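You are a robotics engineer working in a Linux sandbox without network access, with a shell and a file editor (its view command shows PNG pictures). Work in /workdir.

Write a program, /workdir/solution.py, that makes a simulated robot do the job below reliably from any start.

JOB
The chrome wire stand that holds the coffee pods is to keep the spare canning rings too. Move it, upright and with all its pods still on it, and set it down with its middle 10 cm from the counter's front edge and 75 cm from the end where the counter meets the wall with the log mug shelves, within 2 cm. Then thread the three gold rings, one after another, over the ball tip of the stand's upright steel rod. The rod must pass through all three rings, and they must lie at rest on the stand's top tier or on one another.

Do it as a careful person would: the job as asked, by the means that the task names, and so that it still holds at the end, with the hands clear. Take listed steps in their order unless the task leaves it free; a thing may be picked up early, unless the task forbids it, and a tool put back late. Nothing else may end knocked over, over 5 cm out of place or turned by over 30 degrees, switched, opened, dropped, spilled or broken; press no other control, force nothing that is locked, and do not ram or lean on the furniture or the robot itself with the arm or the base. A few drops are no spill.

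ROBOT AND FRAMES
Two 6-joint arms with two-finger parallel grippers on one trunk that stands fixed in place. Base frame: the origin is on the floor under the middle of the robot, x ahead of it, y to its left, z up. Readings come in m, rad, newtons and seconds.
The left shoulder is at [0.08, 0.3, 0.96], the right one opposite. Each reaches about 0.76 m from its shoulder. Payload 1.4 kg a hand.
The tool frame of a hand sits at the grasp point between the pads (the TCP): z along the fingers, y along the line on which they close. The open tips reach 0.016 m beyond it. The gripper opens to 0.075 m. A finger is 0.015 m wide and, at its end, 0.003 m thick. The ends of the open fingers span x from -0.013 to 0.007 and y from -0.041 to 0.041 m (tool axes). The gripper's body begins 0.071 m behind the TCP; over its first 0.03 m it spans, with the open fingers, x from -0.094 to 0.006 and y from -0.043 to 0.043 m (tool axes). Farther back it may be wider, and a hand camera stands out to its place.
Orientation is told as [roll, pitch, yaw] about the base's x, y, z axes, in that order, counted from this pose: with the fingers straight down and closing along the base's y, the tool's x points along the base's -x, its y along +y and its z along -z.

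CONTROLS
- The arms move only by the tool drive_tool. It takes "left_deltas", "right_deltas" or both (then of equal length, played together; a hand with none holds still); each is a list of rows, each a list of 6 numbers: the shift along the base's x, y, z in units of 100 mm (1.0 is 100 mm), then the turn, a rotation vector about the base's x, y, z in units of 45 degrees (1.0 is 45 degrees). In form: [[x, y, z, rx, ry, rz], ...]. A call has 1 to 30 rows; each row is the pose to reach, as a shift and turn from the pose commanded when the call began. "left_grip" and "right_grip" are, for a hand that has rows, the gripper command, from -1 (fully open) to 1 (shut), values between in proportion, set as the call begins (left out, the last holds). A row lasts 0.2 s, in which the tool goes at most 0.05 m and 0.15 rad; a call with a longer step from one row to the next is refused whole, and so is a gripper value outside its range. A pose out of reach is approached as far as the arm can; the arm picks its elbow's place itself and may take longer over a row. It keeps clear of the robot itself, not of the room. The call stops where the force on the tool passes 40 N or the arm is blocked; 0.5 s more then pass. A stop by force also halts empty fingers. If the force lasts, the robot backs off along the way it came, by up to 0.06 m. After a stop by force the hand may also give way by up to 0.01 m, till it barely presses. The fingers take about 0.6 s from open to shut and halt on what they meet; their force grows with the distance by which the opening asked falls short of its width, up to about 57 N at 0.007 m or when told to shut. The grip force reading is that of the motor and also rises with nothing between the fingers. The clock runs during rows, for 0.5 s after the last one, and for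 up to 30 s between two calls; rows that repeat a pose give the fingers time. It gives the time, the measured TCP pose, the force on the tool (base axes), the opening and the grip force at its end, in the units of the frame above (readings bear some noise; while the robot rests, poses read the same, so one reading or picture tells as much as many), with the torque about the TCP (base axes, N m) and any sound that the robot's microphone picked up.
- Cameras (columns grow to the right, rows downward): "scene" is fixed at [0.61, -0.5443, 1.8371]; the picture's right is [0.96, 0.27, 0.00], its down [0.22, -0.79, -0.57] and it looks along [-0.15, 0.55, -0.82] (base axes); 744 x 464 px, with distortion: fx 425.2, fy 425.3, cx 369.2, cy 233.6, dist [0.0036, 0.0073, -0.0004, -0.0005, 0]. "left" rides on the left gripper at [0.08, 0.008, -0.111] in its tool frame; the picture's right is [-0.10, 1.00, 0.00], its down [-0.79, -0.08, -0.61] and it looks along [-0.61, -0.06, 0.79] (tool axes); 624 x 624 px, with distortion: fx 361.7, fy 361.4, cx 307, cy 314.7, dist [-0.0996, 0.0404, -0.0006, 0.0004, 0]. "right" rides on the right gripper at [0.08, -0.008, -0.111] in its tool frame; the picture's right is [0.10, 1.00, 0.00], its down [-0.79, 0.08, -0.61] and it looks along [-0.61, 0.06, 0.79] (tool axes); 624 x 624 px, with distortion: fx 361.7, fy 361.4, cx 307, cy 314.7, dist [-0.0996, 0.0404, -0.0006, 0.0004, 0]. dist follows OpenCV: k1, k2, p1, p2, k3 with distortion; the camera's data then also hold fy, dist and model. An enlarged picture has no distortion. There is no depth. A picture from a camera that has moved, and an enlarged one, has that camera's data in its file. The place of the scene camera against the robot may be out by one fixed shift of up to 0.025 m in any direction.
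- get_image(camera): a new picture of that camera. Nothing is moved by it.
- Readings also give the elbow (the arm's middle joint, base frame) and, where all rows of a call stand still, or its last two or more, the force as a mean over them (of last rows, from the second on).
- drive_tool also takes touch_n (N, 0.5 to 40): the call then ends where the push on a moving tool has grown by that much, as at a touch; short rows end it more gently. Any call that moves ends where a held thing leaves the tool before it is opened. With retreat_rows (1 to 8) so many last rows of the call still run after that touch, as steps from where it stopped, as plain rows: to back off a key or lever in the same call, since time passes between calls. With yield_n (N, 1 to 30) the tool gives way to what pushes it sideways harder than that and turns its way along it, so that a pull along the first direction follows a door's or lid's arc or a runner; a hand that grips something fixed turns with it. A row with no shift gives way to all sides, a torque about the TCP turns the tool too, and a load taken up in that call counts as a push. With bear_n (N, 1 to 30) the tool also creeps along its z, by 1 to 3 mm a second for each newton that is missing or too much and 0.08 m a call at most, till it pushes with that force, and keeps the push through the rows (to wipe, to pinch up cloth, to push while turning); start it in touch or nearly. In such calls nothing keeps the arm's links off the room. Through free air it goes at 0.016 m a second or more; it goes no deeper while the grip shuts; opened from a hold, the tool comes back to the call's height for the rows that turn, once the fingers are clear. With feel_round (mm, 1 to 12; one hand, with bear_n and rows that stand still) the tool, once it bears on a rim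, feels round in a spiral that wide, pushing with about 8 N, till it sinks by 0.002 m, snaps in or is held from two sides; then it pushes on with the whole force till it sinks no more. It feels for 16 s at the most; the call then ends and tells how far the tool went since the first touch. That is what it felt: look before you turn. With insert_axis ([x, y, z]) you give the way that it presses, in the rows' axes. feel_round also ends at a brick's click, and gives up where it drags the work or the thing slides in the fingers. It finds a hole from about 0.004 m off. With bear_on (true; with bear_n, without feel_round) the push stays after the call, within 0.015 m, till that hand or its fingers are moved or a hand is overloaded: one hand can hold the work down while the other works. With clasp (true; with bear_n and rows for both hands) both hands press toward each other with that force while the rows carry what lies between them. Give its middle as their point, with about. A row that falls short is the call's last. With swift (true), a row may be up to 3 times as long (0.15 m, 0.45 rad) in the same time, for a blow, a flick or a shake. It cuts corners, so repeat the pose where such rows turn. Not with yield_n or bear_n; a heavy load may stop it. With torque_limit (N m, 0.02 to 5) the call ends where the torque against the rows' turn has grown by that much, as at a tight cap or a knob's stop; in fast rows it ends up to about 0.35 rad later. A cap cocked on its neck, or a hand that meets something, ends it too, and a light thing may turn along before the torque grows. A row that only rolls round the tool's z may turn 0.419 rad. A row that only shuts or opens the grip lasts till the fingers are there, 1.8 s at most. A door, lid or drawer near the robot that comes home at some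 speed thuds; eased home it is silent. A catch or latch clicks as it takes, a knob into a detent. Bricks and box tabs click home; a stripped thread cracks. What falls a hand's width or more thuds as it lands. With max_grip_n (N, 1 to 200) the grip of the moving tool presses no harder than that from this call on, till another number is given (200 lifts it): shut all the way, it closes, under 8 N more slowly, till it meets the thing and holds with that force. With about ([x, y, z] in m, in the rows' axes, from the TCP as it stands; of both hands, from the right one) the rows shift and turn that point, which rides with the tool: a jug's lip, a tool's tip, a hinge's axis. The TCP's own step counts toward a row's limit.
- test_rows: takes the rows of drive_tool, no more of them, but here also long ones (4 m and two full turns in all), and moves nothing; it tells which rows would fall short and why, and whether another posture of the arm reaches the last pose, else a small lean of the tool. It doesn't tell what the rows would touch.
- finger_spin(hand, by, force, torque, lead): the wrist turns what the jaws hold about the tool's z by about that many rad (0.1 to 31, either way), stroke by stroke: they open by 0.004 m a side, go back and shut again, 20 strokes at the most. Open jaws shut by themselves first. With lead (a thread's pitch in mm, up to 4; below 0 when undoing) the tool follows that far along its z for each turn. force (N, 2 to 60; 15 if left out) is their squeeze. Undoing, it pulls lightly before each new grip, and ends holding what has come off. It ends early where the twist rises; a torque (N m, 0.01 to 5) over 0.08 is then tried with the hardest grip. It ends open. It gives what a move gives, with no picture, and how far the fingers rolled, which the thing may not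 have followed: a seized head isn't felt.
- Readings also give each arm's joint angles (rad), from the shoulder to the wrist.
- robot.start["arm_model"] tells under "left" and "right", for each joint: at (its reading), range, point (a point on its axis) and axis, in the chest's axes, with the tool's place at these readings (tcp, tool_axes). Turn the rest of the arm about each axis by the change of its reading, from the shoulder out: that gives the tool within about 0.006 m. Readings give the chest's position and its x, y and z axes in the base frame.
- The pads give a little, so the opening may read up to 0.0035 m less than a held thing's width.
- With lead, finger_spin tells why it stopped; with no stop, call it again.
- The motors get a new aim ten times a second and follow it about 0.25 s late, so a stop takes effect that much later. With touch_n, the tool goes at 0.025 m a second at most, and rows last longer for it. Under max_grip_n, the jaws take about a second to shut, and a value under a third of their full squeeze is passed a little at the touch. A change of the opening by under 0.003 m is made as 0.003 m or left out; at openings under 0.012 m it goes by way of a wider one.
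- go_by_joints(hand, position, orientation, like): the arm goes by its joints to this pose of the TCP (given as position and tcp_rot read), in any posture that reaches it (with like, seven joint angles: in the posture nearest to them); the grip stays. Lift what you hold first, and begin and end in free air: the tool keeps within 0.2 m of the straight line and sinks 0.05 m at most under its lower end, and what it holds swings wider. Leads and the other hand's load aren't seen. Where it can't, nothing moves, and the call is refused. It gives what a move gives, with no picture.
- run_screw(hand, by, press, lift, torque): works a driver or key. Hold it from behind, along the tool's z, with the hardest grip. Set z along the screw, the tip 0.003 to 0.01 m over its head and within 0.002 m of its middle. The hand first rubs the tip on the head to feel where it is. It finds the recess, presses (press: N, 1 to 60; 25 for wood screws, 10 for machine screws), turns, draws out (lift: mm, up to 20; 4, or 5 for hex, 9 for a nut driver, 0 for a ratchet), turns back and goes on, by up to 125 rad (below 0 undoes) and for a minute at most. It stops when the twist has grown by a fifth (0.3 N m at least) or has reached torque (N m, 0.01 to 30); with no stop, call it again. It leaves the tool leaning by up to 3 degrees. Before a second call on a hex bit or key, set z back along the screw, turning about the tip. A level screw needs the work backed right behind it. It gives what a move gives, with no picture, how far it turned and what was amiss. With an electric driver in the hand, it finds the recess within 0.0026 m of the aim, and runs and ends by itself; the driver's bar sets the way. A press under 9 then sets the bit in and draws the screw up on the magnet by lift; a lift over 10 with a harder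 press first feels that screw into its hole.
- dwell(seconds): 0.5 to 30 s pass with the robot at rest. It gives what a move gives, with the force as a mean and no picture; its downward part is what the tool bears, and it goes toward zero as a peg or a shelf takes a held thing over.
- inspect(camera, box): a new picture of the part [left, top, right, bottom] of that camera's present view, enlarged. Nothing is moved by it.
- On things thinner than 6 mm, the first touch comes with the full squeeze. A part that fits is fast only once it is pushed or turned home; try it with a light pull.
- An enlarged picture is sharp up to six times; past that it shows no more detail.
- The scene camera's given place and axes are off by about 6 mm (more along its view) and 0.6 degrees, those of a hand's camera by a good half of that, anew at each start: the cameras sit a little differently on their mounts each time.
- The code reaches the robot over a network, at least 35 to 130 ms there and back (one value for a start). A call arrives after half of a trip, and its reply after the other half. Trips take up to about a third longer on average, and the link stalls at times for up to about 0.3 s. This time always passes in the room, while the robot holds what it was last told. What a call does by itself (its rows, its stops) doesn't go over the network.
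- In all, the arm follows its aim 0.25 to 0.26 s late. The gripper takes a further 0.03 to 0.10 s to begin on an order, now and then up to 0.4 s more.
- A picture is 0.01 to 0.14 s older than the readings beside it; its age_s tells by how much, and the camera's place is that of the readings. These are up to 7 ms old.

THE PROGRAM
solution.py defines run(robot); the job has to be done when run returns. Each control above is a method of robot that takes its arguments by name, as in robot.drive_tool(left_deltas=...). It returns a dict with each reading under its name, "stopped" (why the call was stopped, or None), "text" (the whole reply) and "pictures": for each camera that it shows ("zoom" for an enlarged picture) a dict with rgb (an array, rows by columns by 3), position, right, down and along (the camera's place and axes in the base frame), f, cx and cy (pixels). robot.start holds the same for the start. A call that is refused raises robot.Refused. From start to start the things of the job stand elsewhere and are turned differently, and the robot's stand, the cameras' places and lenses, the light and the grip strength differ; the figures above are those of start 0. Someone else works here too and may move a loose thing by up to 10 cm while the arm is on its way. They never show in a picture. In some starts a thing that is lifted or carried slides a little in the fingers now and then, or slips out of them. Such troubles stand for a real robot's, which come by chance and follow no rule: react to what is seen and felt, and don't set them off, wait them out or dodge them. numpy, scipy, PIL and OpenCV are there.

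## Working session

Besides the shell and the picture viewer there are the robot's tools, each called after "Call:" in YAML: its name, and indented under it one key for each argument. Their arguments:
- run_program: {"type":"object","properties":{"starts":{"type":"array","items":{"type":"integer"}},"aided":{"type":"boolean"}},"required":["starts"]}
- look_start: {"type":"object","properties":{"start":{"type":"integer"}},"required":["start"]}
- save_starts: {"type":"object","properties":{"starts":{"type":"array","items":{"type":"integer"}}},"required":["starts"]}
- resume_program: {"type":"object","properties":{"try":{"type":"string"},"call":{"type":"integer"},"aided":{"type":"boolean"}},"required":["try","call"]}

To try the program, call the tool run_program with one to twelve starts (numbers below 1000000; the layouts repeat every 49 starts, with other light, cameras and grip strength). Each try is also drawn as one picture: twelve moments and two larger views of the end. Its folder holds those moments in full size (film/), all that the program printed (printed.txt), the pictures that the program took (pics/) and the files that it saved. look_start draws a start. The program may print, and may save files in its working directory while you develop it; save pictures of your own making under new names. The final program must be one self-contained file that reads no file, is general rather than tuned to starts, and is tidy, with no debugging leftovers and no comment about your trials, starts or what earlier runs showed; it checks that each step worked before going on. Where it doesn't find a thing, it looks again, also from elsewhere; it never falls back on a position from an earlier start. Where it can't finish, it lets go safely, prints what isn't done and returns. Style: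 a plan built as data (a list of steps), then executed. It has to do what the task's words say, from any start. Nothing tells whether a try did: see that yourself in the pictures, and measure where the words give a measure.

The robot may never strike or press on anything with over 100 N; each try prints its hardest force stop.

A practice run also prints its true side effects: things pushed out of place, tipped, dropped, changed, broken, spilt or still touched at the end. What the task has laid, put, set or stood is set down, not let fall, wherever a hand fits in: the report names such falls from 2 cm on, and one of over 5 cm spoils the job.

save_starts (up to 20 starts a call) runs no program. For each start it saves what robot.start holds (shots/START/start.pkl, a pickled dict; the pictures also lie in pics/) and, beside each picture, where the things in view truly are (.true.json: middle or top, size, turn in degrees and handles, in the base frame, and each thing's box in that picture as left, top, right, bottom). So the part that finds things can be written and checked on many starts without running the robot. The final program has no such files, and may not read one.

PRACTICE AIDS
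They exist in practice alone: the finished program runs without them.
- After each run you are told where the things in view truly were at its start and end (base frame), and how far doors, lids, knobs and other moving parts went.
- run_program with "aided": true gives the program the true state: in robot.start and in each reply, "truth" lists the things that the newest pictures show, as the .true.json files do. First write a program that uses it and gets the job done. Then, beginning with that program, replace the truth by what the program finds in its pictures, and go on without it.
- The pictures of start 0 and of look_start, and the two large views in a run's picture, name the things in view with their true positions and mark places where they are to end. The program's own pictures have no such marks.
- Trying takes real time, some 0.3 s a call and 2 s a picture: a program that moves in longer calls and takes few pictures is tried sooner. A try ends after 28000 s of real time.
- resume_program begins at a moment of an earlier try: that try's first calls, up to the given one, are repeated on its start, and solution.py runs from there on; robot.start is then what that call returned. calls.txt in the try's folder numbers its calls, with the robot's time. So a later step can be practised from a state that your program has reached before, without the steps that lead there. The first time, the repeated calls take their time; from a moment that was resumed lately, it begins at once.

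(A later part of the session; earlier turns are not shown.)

View /workdir/dev/m.png

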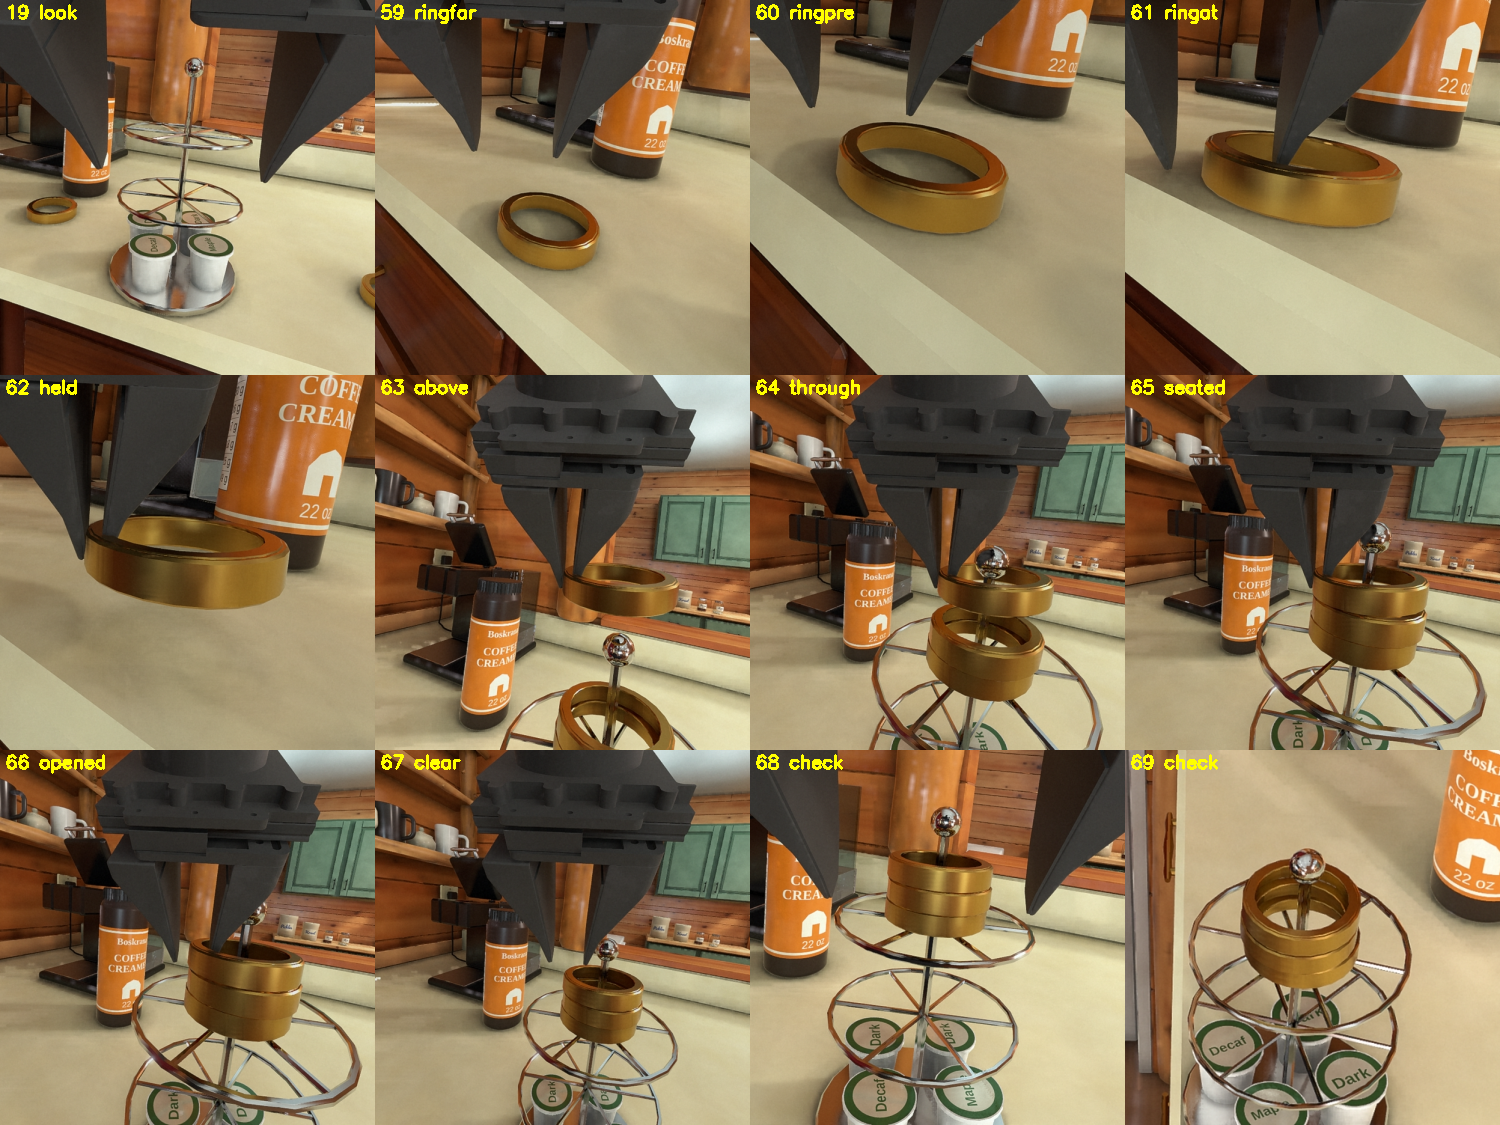

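```bash
cd /workdir; ls; ls dev dev/src runs; cat dev/src/a_head.py dev/src/c_arm.py
```

```text
dev
pics
runs
shots
solution.py
start0
dev:
camerr.py
common.py
crops.py
fr.py
hand.py
lib0.py
m.png
m0.png
m1.png
m2.py
mont.py
reach.py
shape0.py
src
tab.py
tri.py

dev/src:
a_head.py
c_arm.py
dbg.py
x_aided.py

runs:
003_start0
004_start0
005_start0
005_start1
005_start19
005_start5
006_start0
006_start5
007_start0
008_start1
008_start2
008_start3
"""Move the pod stand to its new place, then thread the three canning rings over its rod.

The scene camera finds the counter's corner and the things on it. Every grasp and every
threading is then aimed with the hand's own camera, by fitting the thing's known outline.
Lengths are in metres; the hand's tilt (from straight down) and yaw are in degrees.
"""
import itertools
from collections import namedtuple

import cv2
import numpy as np
from scipy.spatial.transform import Rotation

# The job.
FROM_EDGE, FROM_WALL = 0.10, 0.75
RING_COUNT = 3

# Sizes of the things and of the fixed furniture.
COUNTER_Z = 0.91
TRIM_DEPTH = 0.02
BASE_RADIUS, BASE_HEIGHT = 0.075, 0.008
HOOP_RADIUS, HOOP_HEIGHTS, WIRE_RADIUS = 0.070, (0.090, 0.165), 0.002
TIER_HEIGHT = HOOP_HEIGHTS[1] + WIRE_RADIUS
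ROD_RADIUS, BALL_RADIUS, BALL_HEIGHT = 0.004, 0.011, 0.240
RING_RADIUS, RING_HOLE, RING_HEIGHT = 0.037, 0.029, 0.015
CANISTER_RADIUS, CANISTER_HEIGHT = 0.043, 0.25

UP = np.array([0.0, 0.0, 1.0])
ZERO = np.zeros(3)
LEVEL = np.eye(3)


class Trouble(Exception):
    """A step cannot go on."""


def unit(vectors):
    return vectors / (np.linalg.norm(vectors, axis=-1, keepdims=True) + 1e-12)


def turn(rotvec):
    return Rotation.from_rotvec(rotvec).as_matrix()


def rotvec_of(matrix):
    return Rotation.from_matrix(matrix).as_rotvec()


def heading(yaw):
    return np.array([np.cos(np.radians(yaw)), np.sin(np.radians(yaw)), 0.0])


def at_height(point, z):
    return np.array([point[0], point[1], z])


def apart(a, b):
    """Distance as seen from above."""
    return float(np.hypot(a[0] - b[0], a[1] - b[1]))


# ---------------------------------------------------------------------------- arms

FINGERS_DOWN = np.diag([-1.0, 1.0, -1.0])
FULL_GAP = 0.075
JOINT_LAG = np.array([4, 10, 9, 9, 6, 5]) * 1e-3       # rad by which friction holds a joint back
JOINT_STIFFNESS = np.array([80, 80, 80, 10, 10, 10])   # N m / rad
ELBOW, ELBOW_STRAIGHT = 2, 0.24

# Spheres (x, y, z, radius) in the tool frame that cover the hand, its camera and one finger.
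HAND_SPHERES = np.array(
    [[x, y, -0.086, 0.028] for x in (-0.018, -0.07) for y in (-0.026, 0.026)]
    + [[-0.044, 0, -0.125, 0.034], [-0.044, 0, -0.166, 0.036], [-0.095, 0, -0.166, 0.044],
       [-0.044, 0, -0.205, 0.036], [0.08, 0, -0.113, 0.014], [0.035, 0, -0.117, 0.01]])
FINGER_SPHERES = np.array([[-0.003, 0.001, 0.006, 0.009], [-0.009, 0.004, -0.02, 0.014],
                           [-0.008, 0.011, -0.056, 0.018], [-0.044, 0.011, -0.052, 0.018],
                           [-0.08, 0.011, -0.06, 0.018]])

# Where a point that rides with the hand is to be, and how the hand is to lean there.
Spot = namedtuple("Spot", "point tilt yaw")


def hand_axes(tilt, yaw):
    return Rotation.from_euler("xyz", [0, -tilt, yaw], degrees=True).as_matrix() @ FINGERS_DOWN


class Arm:
    """Kinematics of one arm, and moves that allow for its friction and sag."""

    def __init__(self, robot, side):
        self.robot, self.side = robot, side
        model = robot.start["arm_model"][side]
        chest = np.array(robot.start["chest position"])
        joints = [i for i, (low, high) in enumerate(model["range"]) if high > low]
        self.model_q = np.array(model["at"])[joints]
        self.limits = np.array(model["range"])[joints].T
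        self.limits[0, ELBOW] = ELBOW_STRAIGHT + 0.1
        self.pivots = np.array(model["point"])[joints] + chest
        self.hinges = unit(np.array(model["axis"])[joints])
        self.model_tcp = np.array(model["tcp"]) + chest
        self.model_axes = Rotation.from_matrix(np.transpose(model["tool_axes"])).as_matrix()
        self.base = self.pivots[0]
        self.q = self.model_q
        self.read(robot.start)
        self.aim = (self.tcp, self.axes)
        self.load = 0.0
        self.skew = LEVEL
        camera = robot.start["pictures"][side]
        self.camera_place = self.axes.T @ (camera["position"] - self.tcp)
        self.camera_axes = self.axes.T @ camera_axes(camera)

    def read(self, reply):
        self.tcp = np.array(reply[self.side + "_position"])
        roll_pitch_yaw = reply[self.side + "_tcp_rot"]
        self.axes = Rotation.from_euler("xyz", roll_pitch_yaw).as_matrix() @ FINGERS_DOWN
        self.gap = reply[self.side + "_finger_gap"]
        self.q, _ = self.solve(self.tcp, self.axes, self.q)

    @property
    def true_axes(self):
        """The hand's axes as read, put right by what its camera has seen."""
        return self.axes @ self.skew

    def forward(self, q):
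        """TCP, tool axes, joint places and Jacobian at the joint angles q."""
        rotation, shift, places, hinges = LEVEL, ZERO, [], []
        steps = turn(self.hinges * (q - self.model_q)[:, None])
        for pivot, hinge, step in zip(self.pivots, self.hinges, steps):
            places.append(rotation @ pivot + shift)
            hinges.append(rotation @ hinge)
            rotation = rotation @ step
            shift = places[-1] - rotation @ pivot
        tcp = rotation @ self.model_tcp + shift
        jacobian = np.hstack([np.cross(hinges, tcp - places), hinges]).T
        return tcp, rotation @ self.model_axes, np.array(places), jacobian

    def solve(self, tcp, axes, q):
        """Joint angles near q for a pose, and whether the arm reaches it with some room to spare."""
        for _ in range(12):
            now, now_axes, _, jacobian = self.forward(q)
            miss = np.r_[tcp - now, rotvec_of(axes @ now_axes.T)]
            if np.abs(miss).max() < 1e-4:
                return q, bool(np.all(q > self.limits[0] + 0.05) and np.all(q < self.limits[1] - 0.05))
            step = np.linalg.solve(jacobian.T @ jacobian + 1e-7 * np.eye(6), jacobian.T @ miss)
            q = q + step / max(1.0, np.abs(step).max() / 0.5)
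            q[ELBOW] = max(q[ELBOW], ELBOW_STRAIGHT + 0.03)
        return q, False

    def bearing(self, point):
        return float(np.degrees(np.arctan2(point[1] - self.base[1], point[0] - self.base[0])))

    def spot(self, rider=ZERO):
        """Where the hand is now; rider is the point meant, in the tool frame."""
        axes = self.true_axes
        yaw = np.degrees(np.arctan2(-axes[0, 1], axes[1, 1]))
        return Spot(self.tcp + axes @ rider, np.degrees(np.arctan2(-axes[2, 0], -axes[2, 2])), yaw)

    def reach(self, spot, rider, q):
        """Joint angles for a spot, tilting the hand up as far as needed, or None."""
        for tilt in np.arange(spot.tilt, max(spot.tilt, 97) + 1, 2.0):
            axes = hand_axes(tilt, spot.yaw)
            found, reached = self.solve(spot.point - axes @ rider, axes @ self.skew.T, q)
            if reached:
                return found
        return None

    def route(self, spots, rider=ZERO, stride=0.03):
        """Joint angles along straight lines from the first spot through the others, or None."""
        path, q = [], self.q
        for a, b in zip(spots, spots[1:]):
            swing = np.hypot(b.tilt - a.tilt, b.yaw - a.yaw)
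            count = int(max(np.linalg.norm(b.point - a.point) / stride, swing / (180 * stride))) + 1
            for share in np.arange(1, count + 1) / count:
                q = self.reach(Spot(*(u + share * (v - u) for u, v in zip(a, b))), rider, q)
                if q is None:
                    return None
                path.append(q)
        return path

    def spheres(self, path, gap):
        """Spheres (x, y, z, radius) that cover the hand and the forearm all along a path."""
        finger = FINGER_SPHERES + [0, gap / 2, 0, 0]
        hand = np.vstack([HAND_SPHERES, finger, finger * [1, -1, 1, 1]])
        cover = []
        for q in path:
            tcp, axes, places, _ = self.forward(q)
            cover.append(np.c_[tcp + hand[:, :3] @ (axes @ self.skew).T, hand[:, 3]])
            cover.append(np.c_[np.linspace(places[2], places[3], 6), np.full(6, 0.045)])
        return np.vstack(cover)

    def give(self, q):
        """How far each joint gives way to each newton that hangs from the hand."""
        return self.forward(q)[3][2] / JOINT_STIFFNESS

    def play(self, aims, **options):
        """Command a list of poses. False if the robot stopped on the way."""
        for first in range(0, len(aims), 30):
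            part = aims[first:first + 30]
            rows = [np.r_[(tcp - self.aim[0]) / 0.1, rotvec_of(axes @ self.aim[1].T) / (np.pi / 4)]
                    for tcp, axes in part]
            reply = self.robot.drive_tool(**{self.side + "_deltas": np.array(rows).tolist()}, **options)
            self.read(reply)
            self.aim = part[-1]
            if reply["stopped"] or "out of reach" in reply["text"]:
                self.aim = (self.tcp, self.axes)
                return False
        return True

    def follow(self, path, load=None, extra=0.0):
        """Drive along a path of joint angles while the load changes over to the one given."""
        load = self.load if load is None else load
        aims, before, way = [self.aim], self.q, 0.0
        for q, weight in zip(path, np.linspace(self.load, load, len(path) + 1)[1:]):
            way = np.clip(way + (q - before) / 0.003, -1, 1)
            tcp, axes = self.forward(q + JOINT_LAG * way + weight * self.give(q) + extra)[:2]
            last_tcp, last_axes = aims[-1]
            shift, swing = tcp - last_tcp, rotvec_of(axes @ last_axes.T)
            count = int(max(np.linalg.norm(shift) / 0.045, np.linalg.norm(swing) / 0.135)) + 1
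            aims += [(last_tcp + share * shift, turn(share * swing) @ last_axes)
                     for share in np.arange(1, count + 1) / count]
            before = q
        self.load = load
        return self.play(aims[1:])

    def go(self, *spots, rider=ZERO, stride=0.03, within=None, load=None):
        """Move through the spots; with within, correct until that near the last one."""
        path = self.route([self.spot(rider), *spots], rider, stride)
        if path is None:
            raise Trouble(f"the {self.side} hand cannot reach {np.round(spots[-1].point, 2)}")
        if not self.follow(path, load):
            return False
        extra = 0.0
        for _ in range(3 if within else 0):
            if np.linalg.norm(self.spot(rider).point - spots[-1].point) < within:
                break
            extra = extra + 0.5 * np.clip(path[-1] - self.q, -0.03, 0.03)
            if not self.follow(path[-1:], extra=extra):
                return False
        return True

    def set_gap(self, gap, **options):
        return self.play([self.aim] * 3, **{self.side + "_grip": 1 - 2 * gap / FULL_GAP}, **options)
```

```bash
cd /workdir; cat dev/src/x_aided.py dev/src/dbg.py; cat dev/mont.py; cat dev/shape0.py
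```

```text
def camera_axes(p):
    return Rotation.from_matrix(np.transpose([p["right"], p["down"], p["along"]])).as_matrix()

def run(robot):
    L,R=Arm(robot,'left'),Arm(robot,'right')
    def shoot(cam,P,half,tag):
        robot.tag=tag; p=robot.start['pictures'][cam]; H,W=p['rgb'].shape[:2]
        if cam=='scene': eye,ax=p['position'],camera_axes(p)
        else: a=L if cam=='left' else R; eye,ax=a.tcp+a.axes@a.camera_place,a.axes@a.camera_axes
        if P is None: box=[0,0,W,H]
        else:
            c=(P-eye)@ax; u=p['f']*c[0]/c[2]+p['cx']; v=p['f']*c[1]/c[2]+p['cy']; h=p['f']*half/c[2]
            box=[int(np.clip(u-h,0,W-60)),int(np.clip(v-h,0,H-60)),int(np.clip(u+h,60,W)),int(np.clip(v+h,60,H))]
        robot.inspect(camera=cam,box=box)
    def things(n): return [np.array(o['centre']) for o in robot.truth if o['name']==n]
    def stand(): return at_height(things('pod stand')[0],COUNTER_Z)
    def park(a):
        s=a.spot(); b=a.bearing(s.point)
        a.go(Spot(at_height(a.base+0.3*heading(b),max(1.02,s.point[2])),40,b),Spot(at_height(a.base+[0.21,0,0],1.0),15,0))
    lv=things('back door lever')
    off=lv[0]-[.298,.631,.98] if lv else things('coffee cabinet right drawer')[0]-[0.667,-0.274,0.742]
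    G=np.array([.54,-.2,.91])+off; S=stand(); rings=things('canning ring')
    for a in(L,R):
        s=a.spot(); a.go(s._replace(point=np.array([min(s.point[0],.37),s.point[1],0.98])),Spot(at_height(a.base+[0.21,0,0],1.0),15,0))
    shoot('scene',None,0,'full'); shoot('scene',np.array([.65,.35,1.02]),.28,'area'); shoot('scene',S+.125*UP,.16,'stand')
    for P in rings: shoot('scene',P,.085,'ring')
    shoot('scene',off+[.55,.53,.91],.15,'corner'); shoot('scene',G,.25,'edge')
    yaw=L.bearing(S)+(20 if S[1]-off[1]>0.39 else 5); u=heading(yaw)
    L.go(Spot(S-0.2*u+0.19*UP,45,yaw)); shoot('left',S+.125*UP,.2,'look')
    S=stand()
    L.go(Spot(S-0.06*u+0.203*UP,85,yaw),within=.003); shoot('left',None,0,'pre')
    S=stand()
    L.go(Spot(S-0.06*u+0.203*UP,85,yaw),Spot(S+0.203*UP,85,yaw),stride=.015,within=.003); shoot('left',None,0,'at')
    L.set_gap(0); g=L.spot()
    up=g._replace(point=g.point+.038*UP)
    L.go(up,stride=.008,load=4.5)
    for k in range(2):
        e=up.point[2]-L.tcp[2]; c=L.give(L.q)@L.forward(L.q)[3][2]; print('zerr',e,'compliance',c,'tilt',L.spot().tilt-g.tilt)
        if abs(e)>.005: L.go(up,load=L.load+.7*e/c); print('load',L.load)
    shoot('left',None,0,'lifted'); shoot('scene',S+.15*UP,.18,'lifted')
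    d=g.point-S; m=at_height([G[0],S[1]-.1],up.point[2]); e=at_height(G,up.point[2])
    if not L.go(Spot(m,g.tilt,L.bearing(m)+5),Spot(e,g.tilt,L.bearing(e)+5),stride=.015): shoot('scene',None,0,'lost'); return
    shoot('scene',G+.15*UP,.18,'over'); print('ERR',L.tcp-e,L.spot())
    s=Spot(at_height(G,g.point[2]),g.tilt,L.bearing(e)+5)
    L.go(s._replace(point=s.point+.012*UP),stride=.008); shoot('scene',G+.125*UP,.18,'low')
    L.go(s,stride=.003,load=0); shoot('scene',G+.125*UP,.18,'down'); shoot('left',None,0,'down')
    L.set_gap(FULL_GAP); s=L.spot(); L.go(s._replace(point=s.point-.11*heading(s.yaw)),stride=.02); park(L)
    shoot('scene',G+.125*UP,.16,'placed'); S=stand()
    b=R.bearing(S); R.go(Spot(S-0.2*heading(b)+0.2*UP,45,b)); shoot('right',S+.125*UP,.2,'look'); park(R)
    WALL=0.034
    def pick(a,P,side):
        a.set_gap(0.04); yaw=a.bearing(P+side*WALL*heading(a.bearing(P)+90)); 
        for k in range(3):
            g=at_height(P,0.930)+side*WALL*heading(yaw+90)-0.008*heading(yaw)
            a.go(Spot(at_height(a.base+.28*heading(yaw),1.02),35,yaw),Spot(g+.08*UP-.05*heading(yaw),42,yaw)); shoot(a.side,P,.13,'ringfar')
            a.go(Spot(g+.035*UP,45,yaw),within=.003); shoot(a.side,P,.08,'ringpre')
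            Q=min(things('canning ring'),key=lambda q:apart(q,P))
            if apart(P,Q)<.005: break
            P=Q; print('MOVED')
        a.go(Spot(g,45,yaw),stride=.008,within=.002); shoot(a.side,P,.07,'ringat')
        a.set_gap(0); s=a.spot(); a.go(s._replace(point=s.point+.035*UP),stride=.012); shoot(a.side,P+.035*UP,.07,'held')
        Q=min(things('canning ring'),key=lambda q:apart(q,P))
        return a.true_axes.T@(Q-a.tcp), a.spot().tilt
    def held(a,rider): 
        c=a.spot(rider).point; return min(things('canning ring'),key=lambda q:np.linalg.norm(q-c))
    for n in range(3):
        shoot('scene',None,0,'full')
        P=min([q for q in things('canning ring') if q[2]<.95],key=lambda q:q[1]); side=1 if P[1]>S[1] else -1
        if apart(P,R.base)>.59 or (side>0 and R.bearing(P)-b<15):
            rider,t=pick(L,P,1); T=np.array([G[0]-.03,G[1]+.21,.9175]); y=L.bearing(T)+5
            if not L.go(Spot(T+.03*UP,t,y),rider=rider,stride=.02): shoot('scene',None,0,'lost'); return
            shoot('left',T+.03*UP,.07,'relay')
            L.go(Spot(T,t,y),rider=rider,stride=.006); L.set_gap(.03); s=L.spot(); L.go(s._replace(point=s.point+.05*UP),stride=.012); shoot('left',T,.08,'relayed'); park(L)
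            shoot('scene',None,0,'full'); P=min(things('canning ring'),key=lambda q:apart(q,T))
        rider,t=pick(R,P,side); print('rider',rider)
        st=S+side*.17*heading(b+90); y=R.bearing(st)+side*3; top=S+.285*UP; y2=b+side*4
        if not R.go(Spot(at_height(st,.97),t,y),Spot(at_height(st,top[2]),t,y),Spot(top,t,y2),rider=rider,stride=.025,within=.004): shoot('scene',None,0,'lost'); return
        shoot('right',None,0,'above'); e=held(R,rider)-top; print('above err',e)
        aim=S-e*[1,1,0]; rest=TIER_HEIGHT+RING_HEIGHT*(n+.5)
        R.go(Spot(aim+.285*UP,t,y2),Spot(aim+(rest+.022)*UP,t,y2),rider=rider,stride=.012,within=.003); shoot('right',None,0,'through')
        e=held(R,rider)-(S+(rest+.022)*UP); print('through err',e); aim=aim-e
        R.go(Spot(aim+(rest+.015)*UP,t,y2),Spot(aim+(rest-.002)*UP,t,y2),rider=rider,stride=.005); shoot('right',None,0,'seated')
        R.set_gap(.022); shoot('right',None,0,'opened'); s=R.spot()
        R.go(s._replace(point=s.point+.025*UP),s._replace(point=s.point+.04*UP-.05*heading(s.yaw)),stride=.008); shoot('right',None,0,'clear')
        R.set_gap(FULL_GAP); R.go(Spot(S-0.13*heading(b)+0.24*UP,45,b)); shoot('right',S+.17*UP,.13,'check'); park(R)
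        shoot('scene',S+.17*UP,.12,'check')


class Spy:
    def __init__(s, robot):
        s.r = robot; s.start = robot.start; s.Refused = robot.Refused; s.log = []; s.n = 0
        s.state = {k: v for k, v in robot.start.items() if k not in ('pictures', 'truth', 'text')}
        s.truth = robot.start.get('truth'); s.tag = ''; s.known = {}
        s.log.append(dict(cam='start', state=dict(s.state), truth=s.truth, pics={c: {k: v for k, v in p.items() if k != 'rgb'} for c, p in robot.start['pictures'].items()}))
        s.state.pop('arm_model')
    def __getattr__(s, name):
        def call(**kw):
            r = getattr(s.r, name)(**kw); s.n += 1
            s.state.update({k: v for k, v in r.items() if k not in ('pictures', 'truth', 'text')})
            if r.get('pictures'):
                s.truth = r.get('truth')
                p = dict(list(r['pictures'].values())[0]); p['rgb'] = cv2.imencode('.webp', p['rgb'][:, :, ::-1], [cv2.IMWRITE_WEBP_QUALITY, 101])[1]
                s.log.append(dict(cam=kw['camera'], box=kw.get('box'), tag=s.tag, pic=p, truth=s.truth, state=dict(s.state), call=s.n, extra={}))
                tr = [(o['name'][:5], o['centre'], o['tilt']) for o in s.truth or [] if o['name'] in ('pod stand', 'canning ring')]
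                new = [t for t in tr if str(t) not in s.known]
                s.known.update({str(t): 1 for t in tr})
                print(f"[{s.n}] PIC {len(s.log)-1} {kw['camera']} {s.tag}", new or '')
            elif name == 'drive_tool':
                h = 'left' if 'left_deltas' in kw else 'right'
                extra = [l for l in r['text'].split('\n') if not l.startswith(('left_', 'right_', 'chest', 'time', 'left joints', 'right joints'))]
                a = Rotation.from_euler('xyz', r[h + '_tcp_rot']).as_matrix() @ FINGERS_DOWN
                print(f"[{s.n}] t={r['time_s']} {h} rows={len(kw[h+'_deltas'])} at {r[h+'_position']} tilt {np.degrees(np.arctan2(-a[2,0],-a[2,2])):.1f} yaw {np.degrees(np.arctan2(-a[0,1],a[1,1])):.1f} gap {r[h+'_finger_gap']} F {r[h+'_contact_force']}", r['stopped'] or '', extra or '')
            return r
        return call


_run = run
def run(robot):
    import pickle
    global SPY
    SPY = Spy(robot)
    np.set_printoptions(precision=4, suppress=True, linewidth=200)
    try: _run(SPY)
    finally: pickle.dump(SPY.log, open('log.pkl', 'wb'))
import sys,pickle,cv2,numpy as np
L=pickle.load(open(sys.argv[1]+'/log.pkl','rb')); idx=[int(a) for a in sys.argv[3:]]; n=int(sys.argv[2])
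S=min(1500//n,624)
ims=[]
for i in idx:
    im=L[i]['pic']['rgb']
    im=cv2.imdecode(im,1) if im.ndim<3 else im[:,:,::-1]
    im=np.ascontiguousarray(im)
    for uv,col in L[i].get('extra',{}).get('marks',[]):
        for q in uv:
            if abs(q).max()<5000: cv2.circle(im,(int(round(q[0])),int(round(q[1]))),1,col,-1)
    h,w=im.shape[:2]
    if w>h: im=im[:,(w-h)//2:(w+h)//2] if L[i]['box'] is not None and L[i]['box'][2]-L[i]['box'][0]<600 else np.vstack([im,np.zeros((w-h,w,3),np.uint8)])
    if L[i]['cam']!='scene': im=im[::-1,::-1]
    im=cv2.resize(np.ascontiguousarray(im),(S,S),interpolation=cv2.INTER_AREA); cv2.putText(im,f"{i} {L[i]['tag']}",(5,18),0,0.6,(0,255,255),2); ims.append(im)
while len(ims)%n: ims.append(ims[0]*0)
cv2.imwrite('/workdir/dev/m.png',np.vstack([np.hstack(ims[k:k+n]) for k in range(0,len(ims),n)]))
from common import *
from scipy.ndimage import map_coordinates
from scipy.optimize import minimize
def grads(p,s):
    im=cv2.GaussianBlur(p['rgb'].astype(np.float32),(0,0),s)
    gx=cv2.Sobel(im,cv2.CV_32F,1,0)/8; gy=cv2.Sobel(im,cv2.CV_32F,0,1)/8
    a=(gx*gx).sum(2); b=(gx*gy).sum(2); c=(gy*gy).sum(2); n=a+c+100
    return (a-c)/n,2*b/n
def pts(p,C,w,sh):
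    R1,z1,R2,z2,wr,rr,br,bz,Rb,zb=sh
    Rm=Rot.from_rotvec([w[0],w[1],0]).as_matrix(); eye=Rm.T@(p['position']-C)
    a=np.linspace(0,2*np.pi,120,endpoint=False); c=np.c_[np.cos(a),np.sin(a),0*a]; t=np.c_[-np.sin(a),np.cos(a),0*a]
    P=[];T=[]
    def tube(X,t,r):
        n=np.cross(X-eye,t); n/=np.linalg.norm(n,axis=1)[:,None]
        for s in(1,-1): P.append(X+s*r*n); T.append(t)
    tube(c*R1+[0,0,z1],t,wr); tube(c*R2+[0,0,z2],t,wr)
    z=np.linspace(0.1,0.225,40); tube(np.c_[0*z,0*z,z],np.tile([0,0,1.],(40,1)),rr)
    v=np.array([0,0,bz])-eye; v/=np.linalg.norm(v); e1=np.cross(v,[0,0,1]); e1/=np.linalg.norm(e1); e2=np.cross(v,e1)
    P.append((c[::2,:1]*e1+c[::2,1:2]*e2)*br+[0,0,bz]); T.append(t[::2,:1]*e1+t[::2,1:2]*e2)
    f=c@eye>-0.1*np.linalg.norm(eye[:2]); P.append(c[f]*Rb+[0,0,zb]); T.append(t[f])
    P=np.vstack(P)@Rm.T+C; T=np.vstack(T)@Rm.T
    u=proj(p,P); d=proj(p,P+1e-4*T)-u; d/=np.linalg.norm(d,axis=1)[:,None]
    return u,d
def score(G,u,d):
    c2=d[:,1]**2-d[:,0]**2; s2=-2*d[:,0]*d[:,1]
    return np.mean(map_coordinates(G[0],u.T[::-1],order=1)*c2+map_coordinates(G[1],u.T[::-1],order=1)*s2)
if __name__=='__main__':
    items=[]
    for s in (0,1,5,19):
        L=pickle.load(open(f'../runs/005_start{s}/log.pkl','rb')); e=L[1]
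        items.append((e['pic'],np.array([o for o in e['truth'] if o['name']=='pod stand'][0]['centre'])*[1,1,0]+[0,0,.91]))
    L=pickle.load(open('../runs/004_start0/log.pkl','rb'))
    for i in (0,1): items.append((L[i]['pic'],np.array([.65,.38,.91])))
    sh0=np.array([.068,.17,.068,.09,.002,.004,.01,.241,.075,.008]); outs=[]
    for p,C in items:
        G=grads(p,0.7); Gb=[cv2.GaussianBlur(g,(0,0),4) for g in G]
        u,d=pts(p,C,[0,0],sh0)
        best=max((score(Gb,u+[a,b],d),a,b) for a in range(-60,61,3) for b in range(-60,61,3))
        dep=(C+[0,0,.15]-p['position'])@p['along']; x=np.r_[(best[1]*p['right']+best[2]*p['down'])*dep/p['f'],0,0,np.zeros(10)]*1000
        for bl,free in((4,[0,1,2,3,4,5,6,7,8]),(2,[0,1,2,3,4,5,6,7,8]),(1,[0,1,2,3,4,5,6,7,8,11]),(.5,[0,1,2,3,4,5,6,7,8,9,10,11])):
            Gb=[cv2.GaussianBlur(g,(0,0),bl) for g in G]
            def f(y):
                x[free]=y; return -100*score(Gb,*pts(p,C+x[:3]/1000,x[3:5]/200,sh0+x[5:]/1000))
            r=minimize(f,x[free].copy(),method='BFGS',options=dict(eps=0.02,maxiter=60)); x[free]=r.x
        print(np.round(x[:3],1),np.round(np.degrees(x[3:5]/200),1),np.round(sh0*1000+x[5:],1),round(r.fun,1))
        im=cv2.resize(p['rgb'][:,:,::-1],None,fx=1.5,fy=1.5); u,d=pts(p,C+x[:3]/1000,x[3:5]/200,sh0+x[5:]/1000)
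        for q in u: cv2.circle(im,tuple(np.round((q+.5)*1.5-.5).astype(int)),1,(255,255,0),-1)
        m=(u.min(0)+u.max(0))*.75; outs.append(cv2.getRectSubPix(im,(480,680),tuple(map(float,m))))
    cv2.imwrite('m.png',np.vstack([np.hstack(outs[:3]),np.hstack(outs[3:])]))
```

```bash
cd /workdir; python3 - <<'E'
import pickle
L=pickle.load(open('runs/008_start1/log.pkl','rb'))
for i,e in enumerate(L): print(i,e['cam'],e.get('tag'),e.get('box'),end=' | ')
print(L[3]['truth'][:20])
print({k:v for k,v in L[3]['pic'].items() if k!='rgb'})
E
python3 dev/mont.py runs/008_start1 4 1 2 3 4 7 8 9 10 11 12 13 14 15 16 17 18
```

```text
0 start None None | 1 scene full [0, 0, 744, 464] | 2 scene area [376, 75, 638, 337] | 3 scene stand [429, 127, 582, 280] | 4 scene ring [369, 209, 445, 285] | 5 scene ring [333, 253, 420, 340] | 6 scene ring [193, 365, 306, 464] | 7 scene corner [455, 139, 567, 251] | 8 scene edge [156, 204, 439, 464] | 9 left look [106, 59, 528, 480] | 10 left pre [0, 0, 624, 624] | 11 left at [0, 0, 624, 624] | 12 left lifted [0, 0, 624, 624] | 13 scene lifted [420, 106, 595, 280] | 14 scene over [177, 167, 402, 393] | 15 scene low [180, 181, 402, 403] | 16 scene down [180, 181, 402, 403] | 17 left down [0, 0, 624, 624] | 18 scene placed [193, 193, 390, 390] | 19 right look [85, 50, 507, 472] | 20 scene full [0, 0, 744, 464] | 21 right ringfar [152, 0, 599, 393] | 22 right ringpre [208, 10, 586, 388] | 23 right ringat [224, 102, 566, 444] | 24 right held [228, 112, 569, 453] | 25 right above [0, 0, 624, 624] | 26 right through [0, 0, 624, 624] | 27 right seated [0, 0, 624, 624] | 28 right opened [0, 0, 624, 624] | 29 right clear [0, 0, 624, 624] | 30 right check [132, 68, 473, 409] | 31 scene check [207, 196, 360, 349] | 32 scene full [0, 0, 744, 464] | 33 left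 ringfar [34, 0, 472, 394] | 34 left ringpre [35, 14, 409, 388] | 35 left ringat [57, 111, 396, 450] | 36 left held [57, 120, 397, 460] | 37 left relay [18, 99, 382, 463] | 38 left relayed [9, 0, 399, 359] | 39 scene full [0, 0, 744, 464] | 40 right ringfar [27, 0, 476, 387] | 41 right ringpre [36, 0, 427, 379] | 42 right ringfar [26, 0, 479, 387] | 43 right ringpre [44, 0, 432, 378] | 44 right ringat [53, 86, 402, 435] | 45 right held [55, 94, 409, 448] | 46 right above [0, 0, 624, 624] | 47 right through [0, 0, 624, 624] | 48 right seated [0, 0, 624, 624] | 49 right opened [0, 0, 624, 624] | 50 right clear [0, 0, 624, 624] | 51 right check [132, 68, 474, 410] | 52 scene check [207, 196, 360, 349] | 53 scene full [0, 0, 744, 464] | 54 left ringfar [29, 0, 469, 396] | 55 left ringpre [32, 11, 411, 390] | 56 left ringat [55, 115, 393, 453] | 57 left held [54, 118, 392, 456] | 58 left relay [35, 112, 391, 469] | 59 left relayed [9, 0, 401, 363] | 60 scene full [0, 0, 744, 464] | 61 right ringfar [24, 0, 475, 387] | 62 right ringpre [44, 0, 431, 376] | 63 right ringat [57, 85, 405, 434] | 64 right held [54, 100, 406, 451] | 65 right above [0, 0, 624, 624] | 66 right through [0, 0, 624, 624] | 67 right seated [0, 0, 624, 624] | 68 right opened [0, 0, 624, 624] | 69 right clear [0, 0, 624, 624] | 70 right check [131, 68, 473, 410] | 71 scene check [207, 196, 360, 349] | [{'name': 'pod stand', 'centre': [0.653, 0.334, 1.035], 'size': [0.15, 0.15, 0.251], 'yaw': 94.0, 'tilt': 0, 'foot_top_z': [0.91, 1.161]}, {'name': 'canning ring', 'centre': [0.502, 0.201, 0.917], 'size': [0.074, 0.074, 0.015], 'yaw': 43.0, 'tilt': 0, 'foot_top_z': [0.91, 0.925]}, {'name': 'canning ring', 'centre': [0.562, 0.034, 0.917], 'size': [0.074, 0.074, 0.015], 'yaw': -24.0, 'tilt': 0, 'foot_top_z': [0.91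, 0.925]}, {'name': 'canning ring', 'centre': [0.61, -0.302, 0.917], 'size': [0.074, 0.074, 0.015], 'yaw': -162.0, 'tilt': 0, 'foot_top_z': [0.91, 0.925]}, {'name': 'coffee pod', 'centre': [0.619, 0.363, 0.94], 'size': [0.051, 0.051, 0.044], 'yaw': 94.0, 'tilt': 0, 'foot_top_z': [0.918, 0.962]}, {'name': 'back door lever', 'centre': [0.298, 0.681, 0.98], 'handles': [[0.259, 0.618, 0.98], [0.259, 0.744, 0.98]], 'moves': 'turns', 'axis': [0.0, -1.0, 0.0], 'pivot': [0.324, 0.66, 0.98], 'now': -0.0, 'shut_open': [0.0, 45.0]}, {'name': 'red door curtain', 'centre': [0.005, 0.522, 1.195], 'handles': [[0.315, 0.522, 1.2]], 'moves': 'turns', 'axis': [0.0, 0.0, -1.0], 'pivot': [-0.335, 0.522, 0.0], 'now': 0.0, 'shut_open': [0.0, 80.0]}, {'name': 'coffee pod', 'centre': [0.687, 0.305, 0.94], 'size': [0.051, 0.051, 0.044], 'yaw': 94.0, 'tilt': 0, 'foot_top_z': [0.918, 0.962]}, {'name': 'coffee pod', 'centre': [0.682, 0.368, 0.94], 'size': [0.051, 0.051, 0.044], 'yaw': 94.0, 'tilt': 0, 'foot_top_z': [0.918, 0.962]}]
{'position': array([ 1.0408, -0.5025,  1.5653]), 'right': array([0.7317, 0.6816, 0.    ]), 'down': array([ 0.3875, -0.416 , -0.8227]), 'along': array([-0.5608,  0.602 , -0.5685]), 'f': 1474.9, 'cx': -39.5, 'cy': 321.6, 'age_s': 0.042}
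```

View /workdir/dev/m.png

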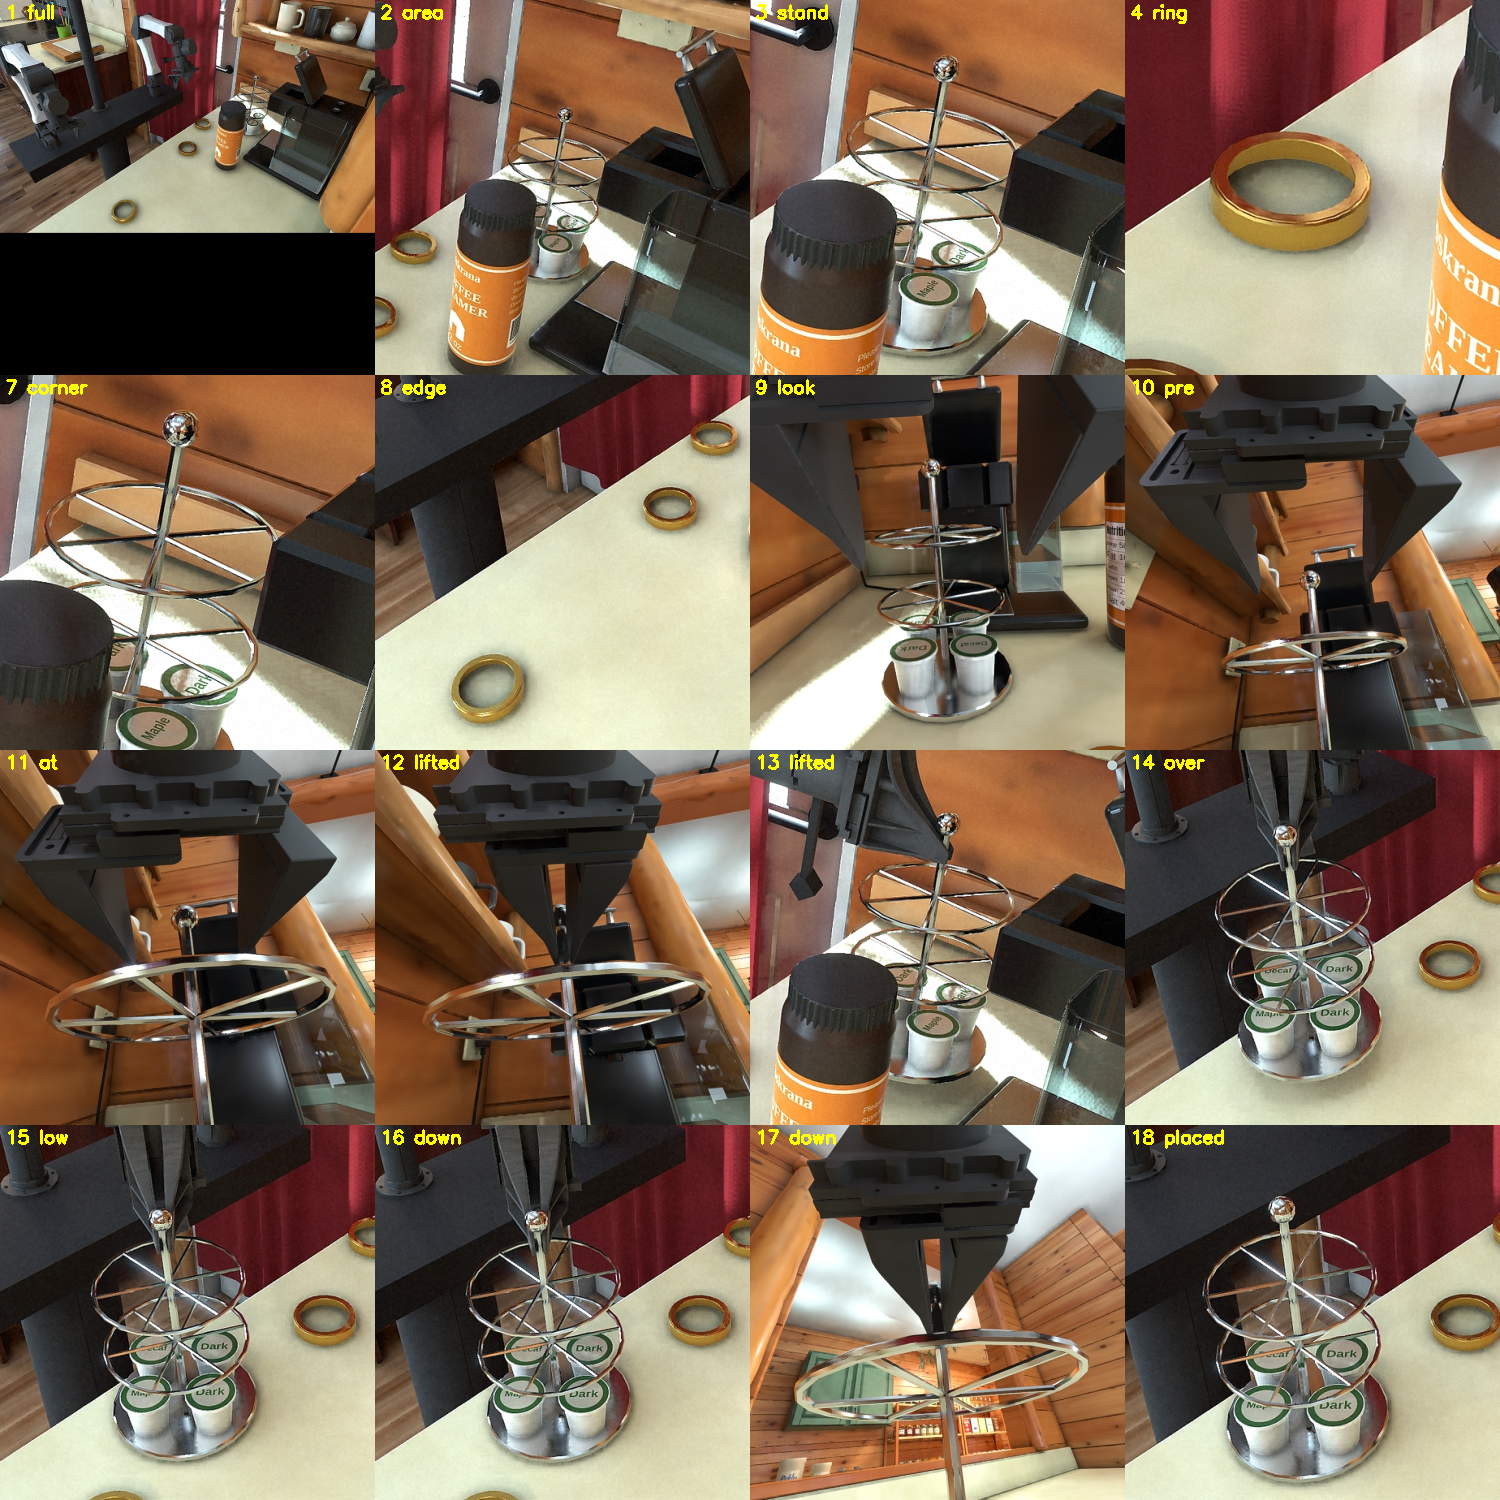

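```bash
cd /workdir; python3 dev/mont.py runs/008_start1 4 19 21 22 23 24 25 26 27 46 47 48 49 50 70 71 61
```

```text
(no output)
```

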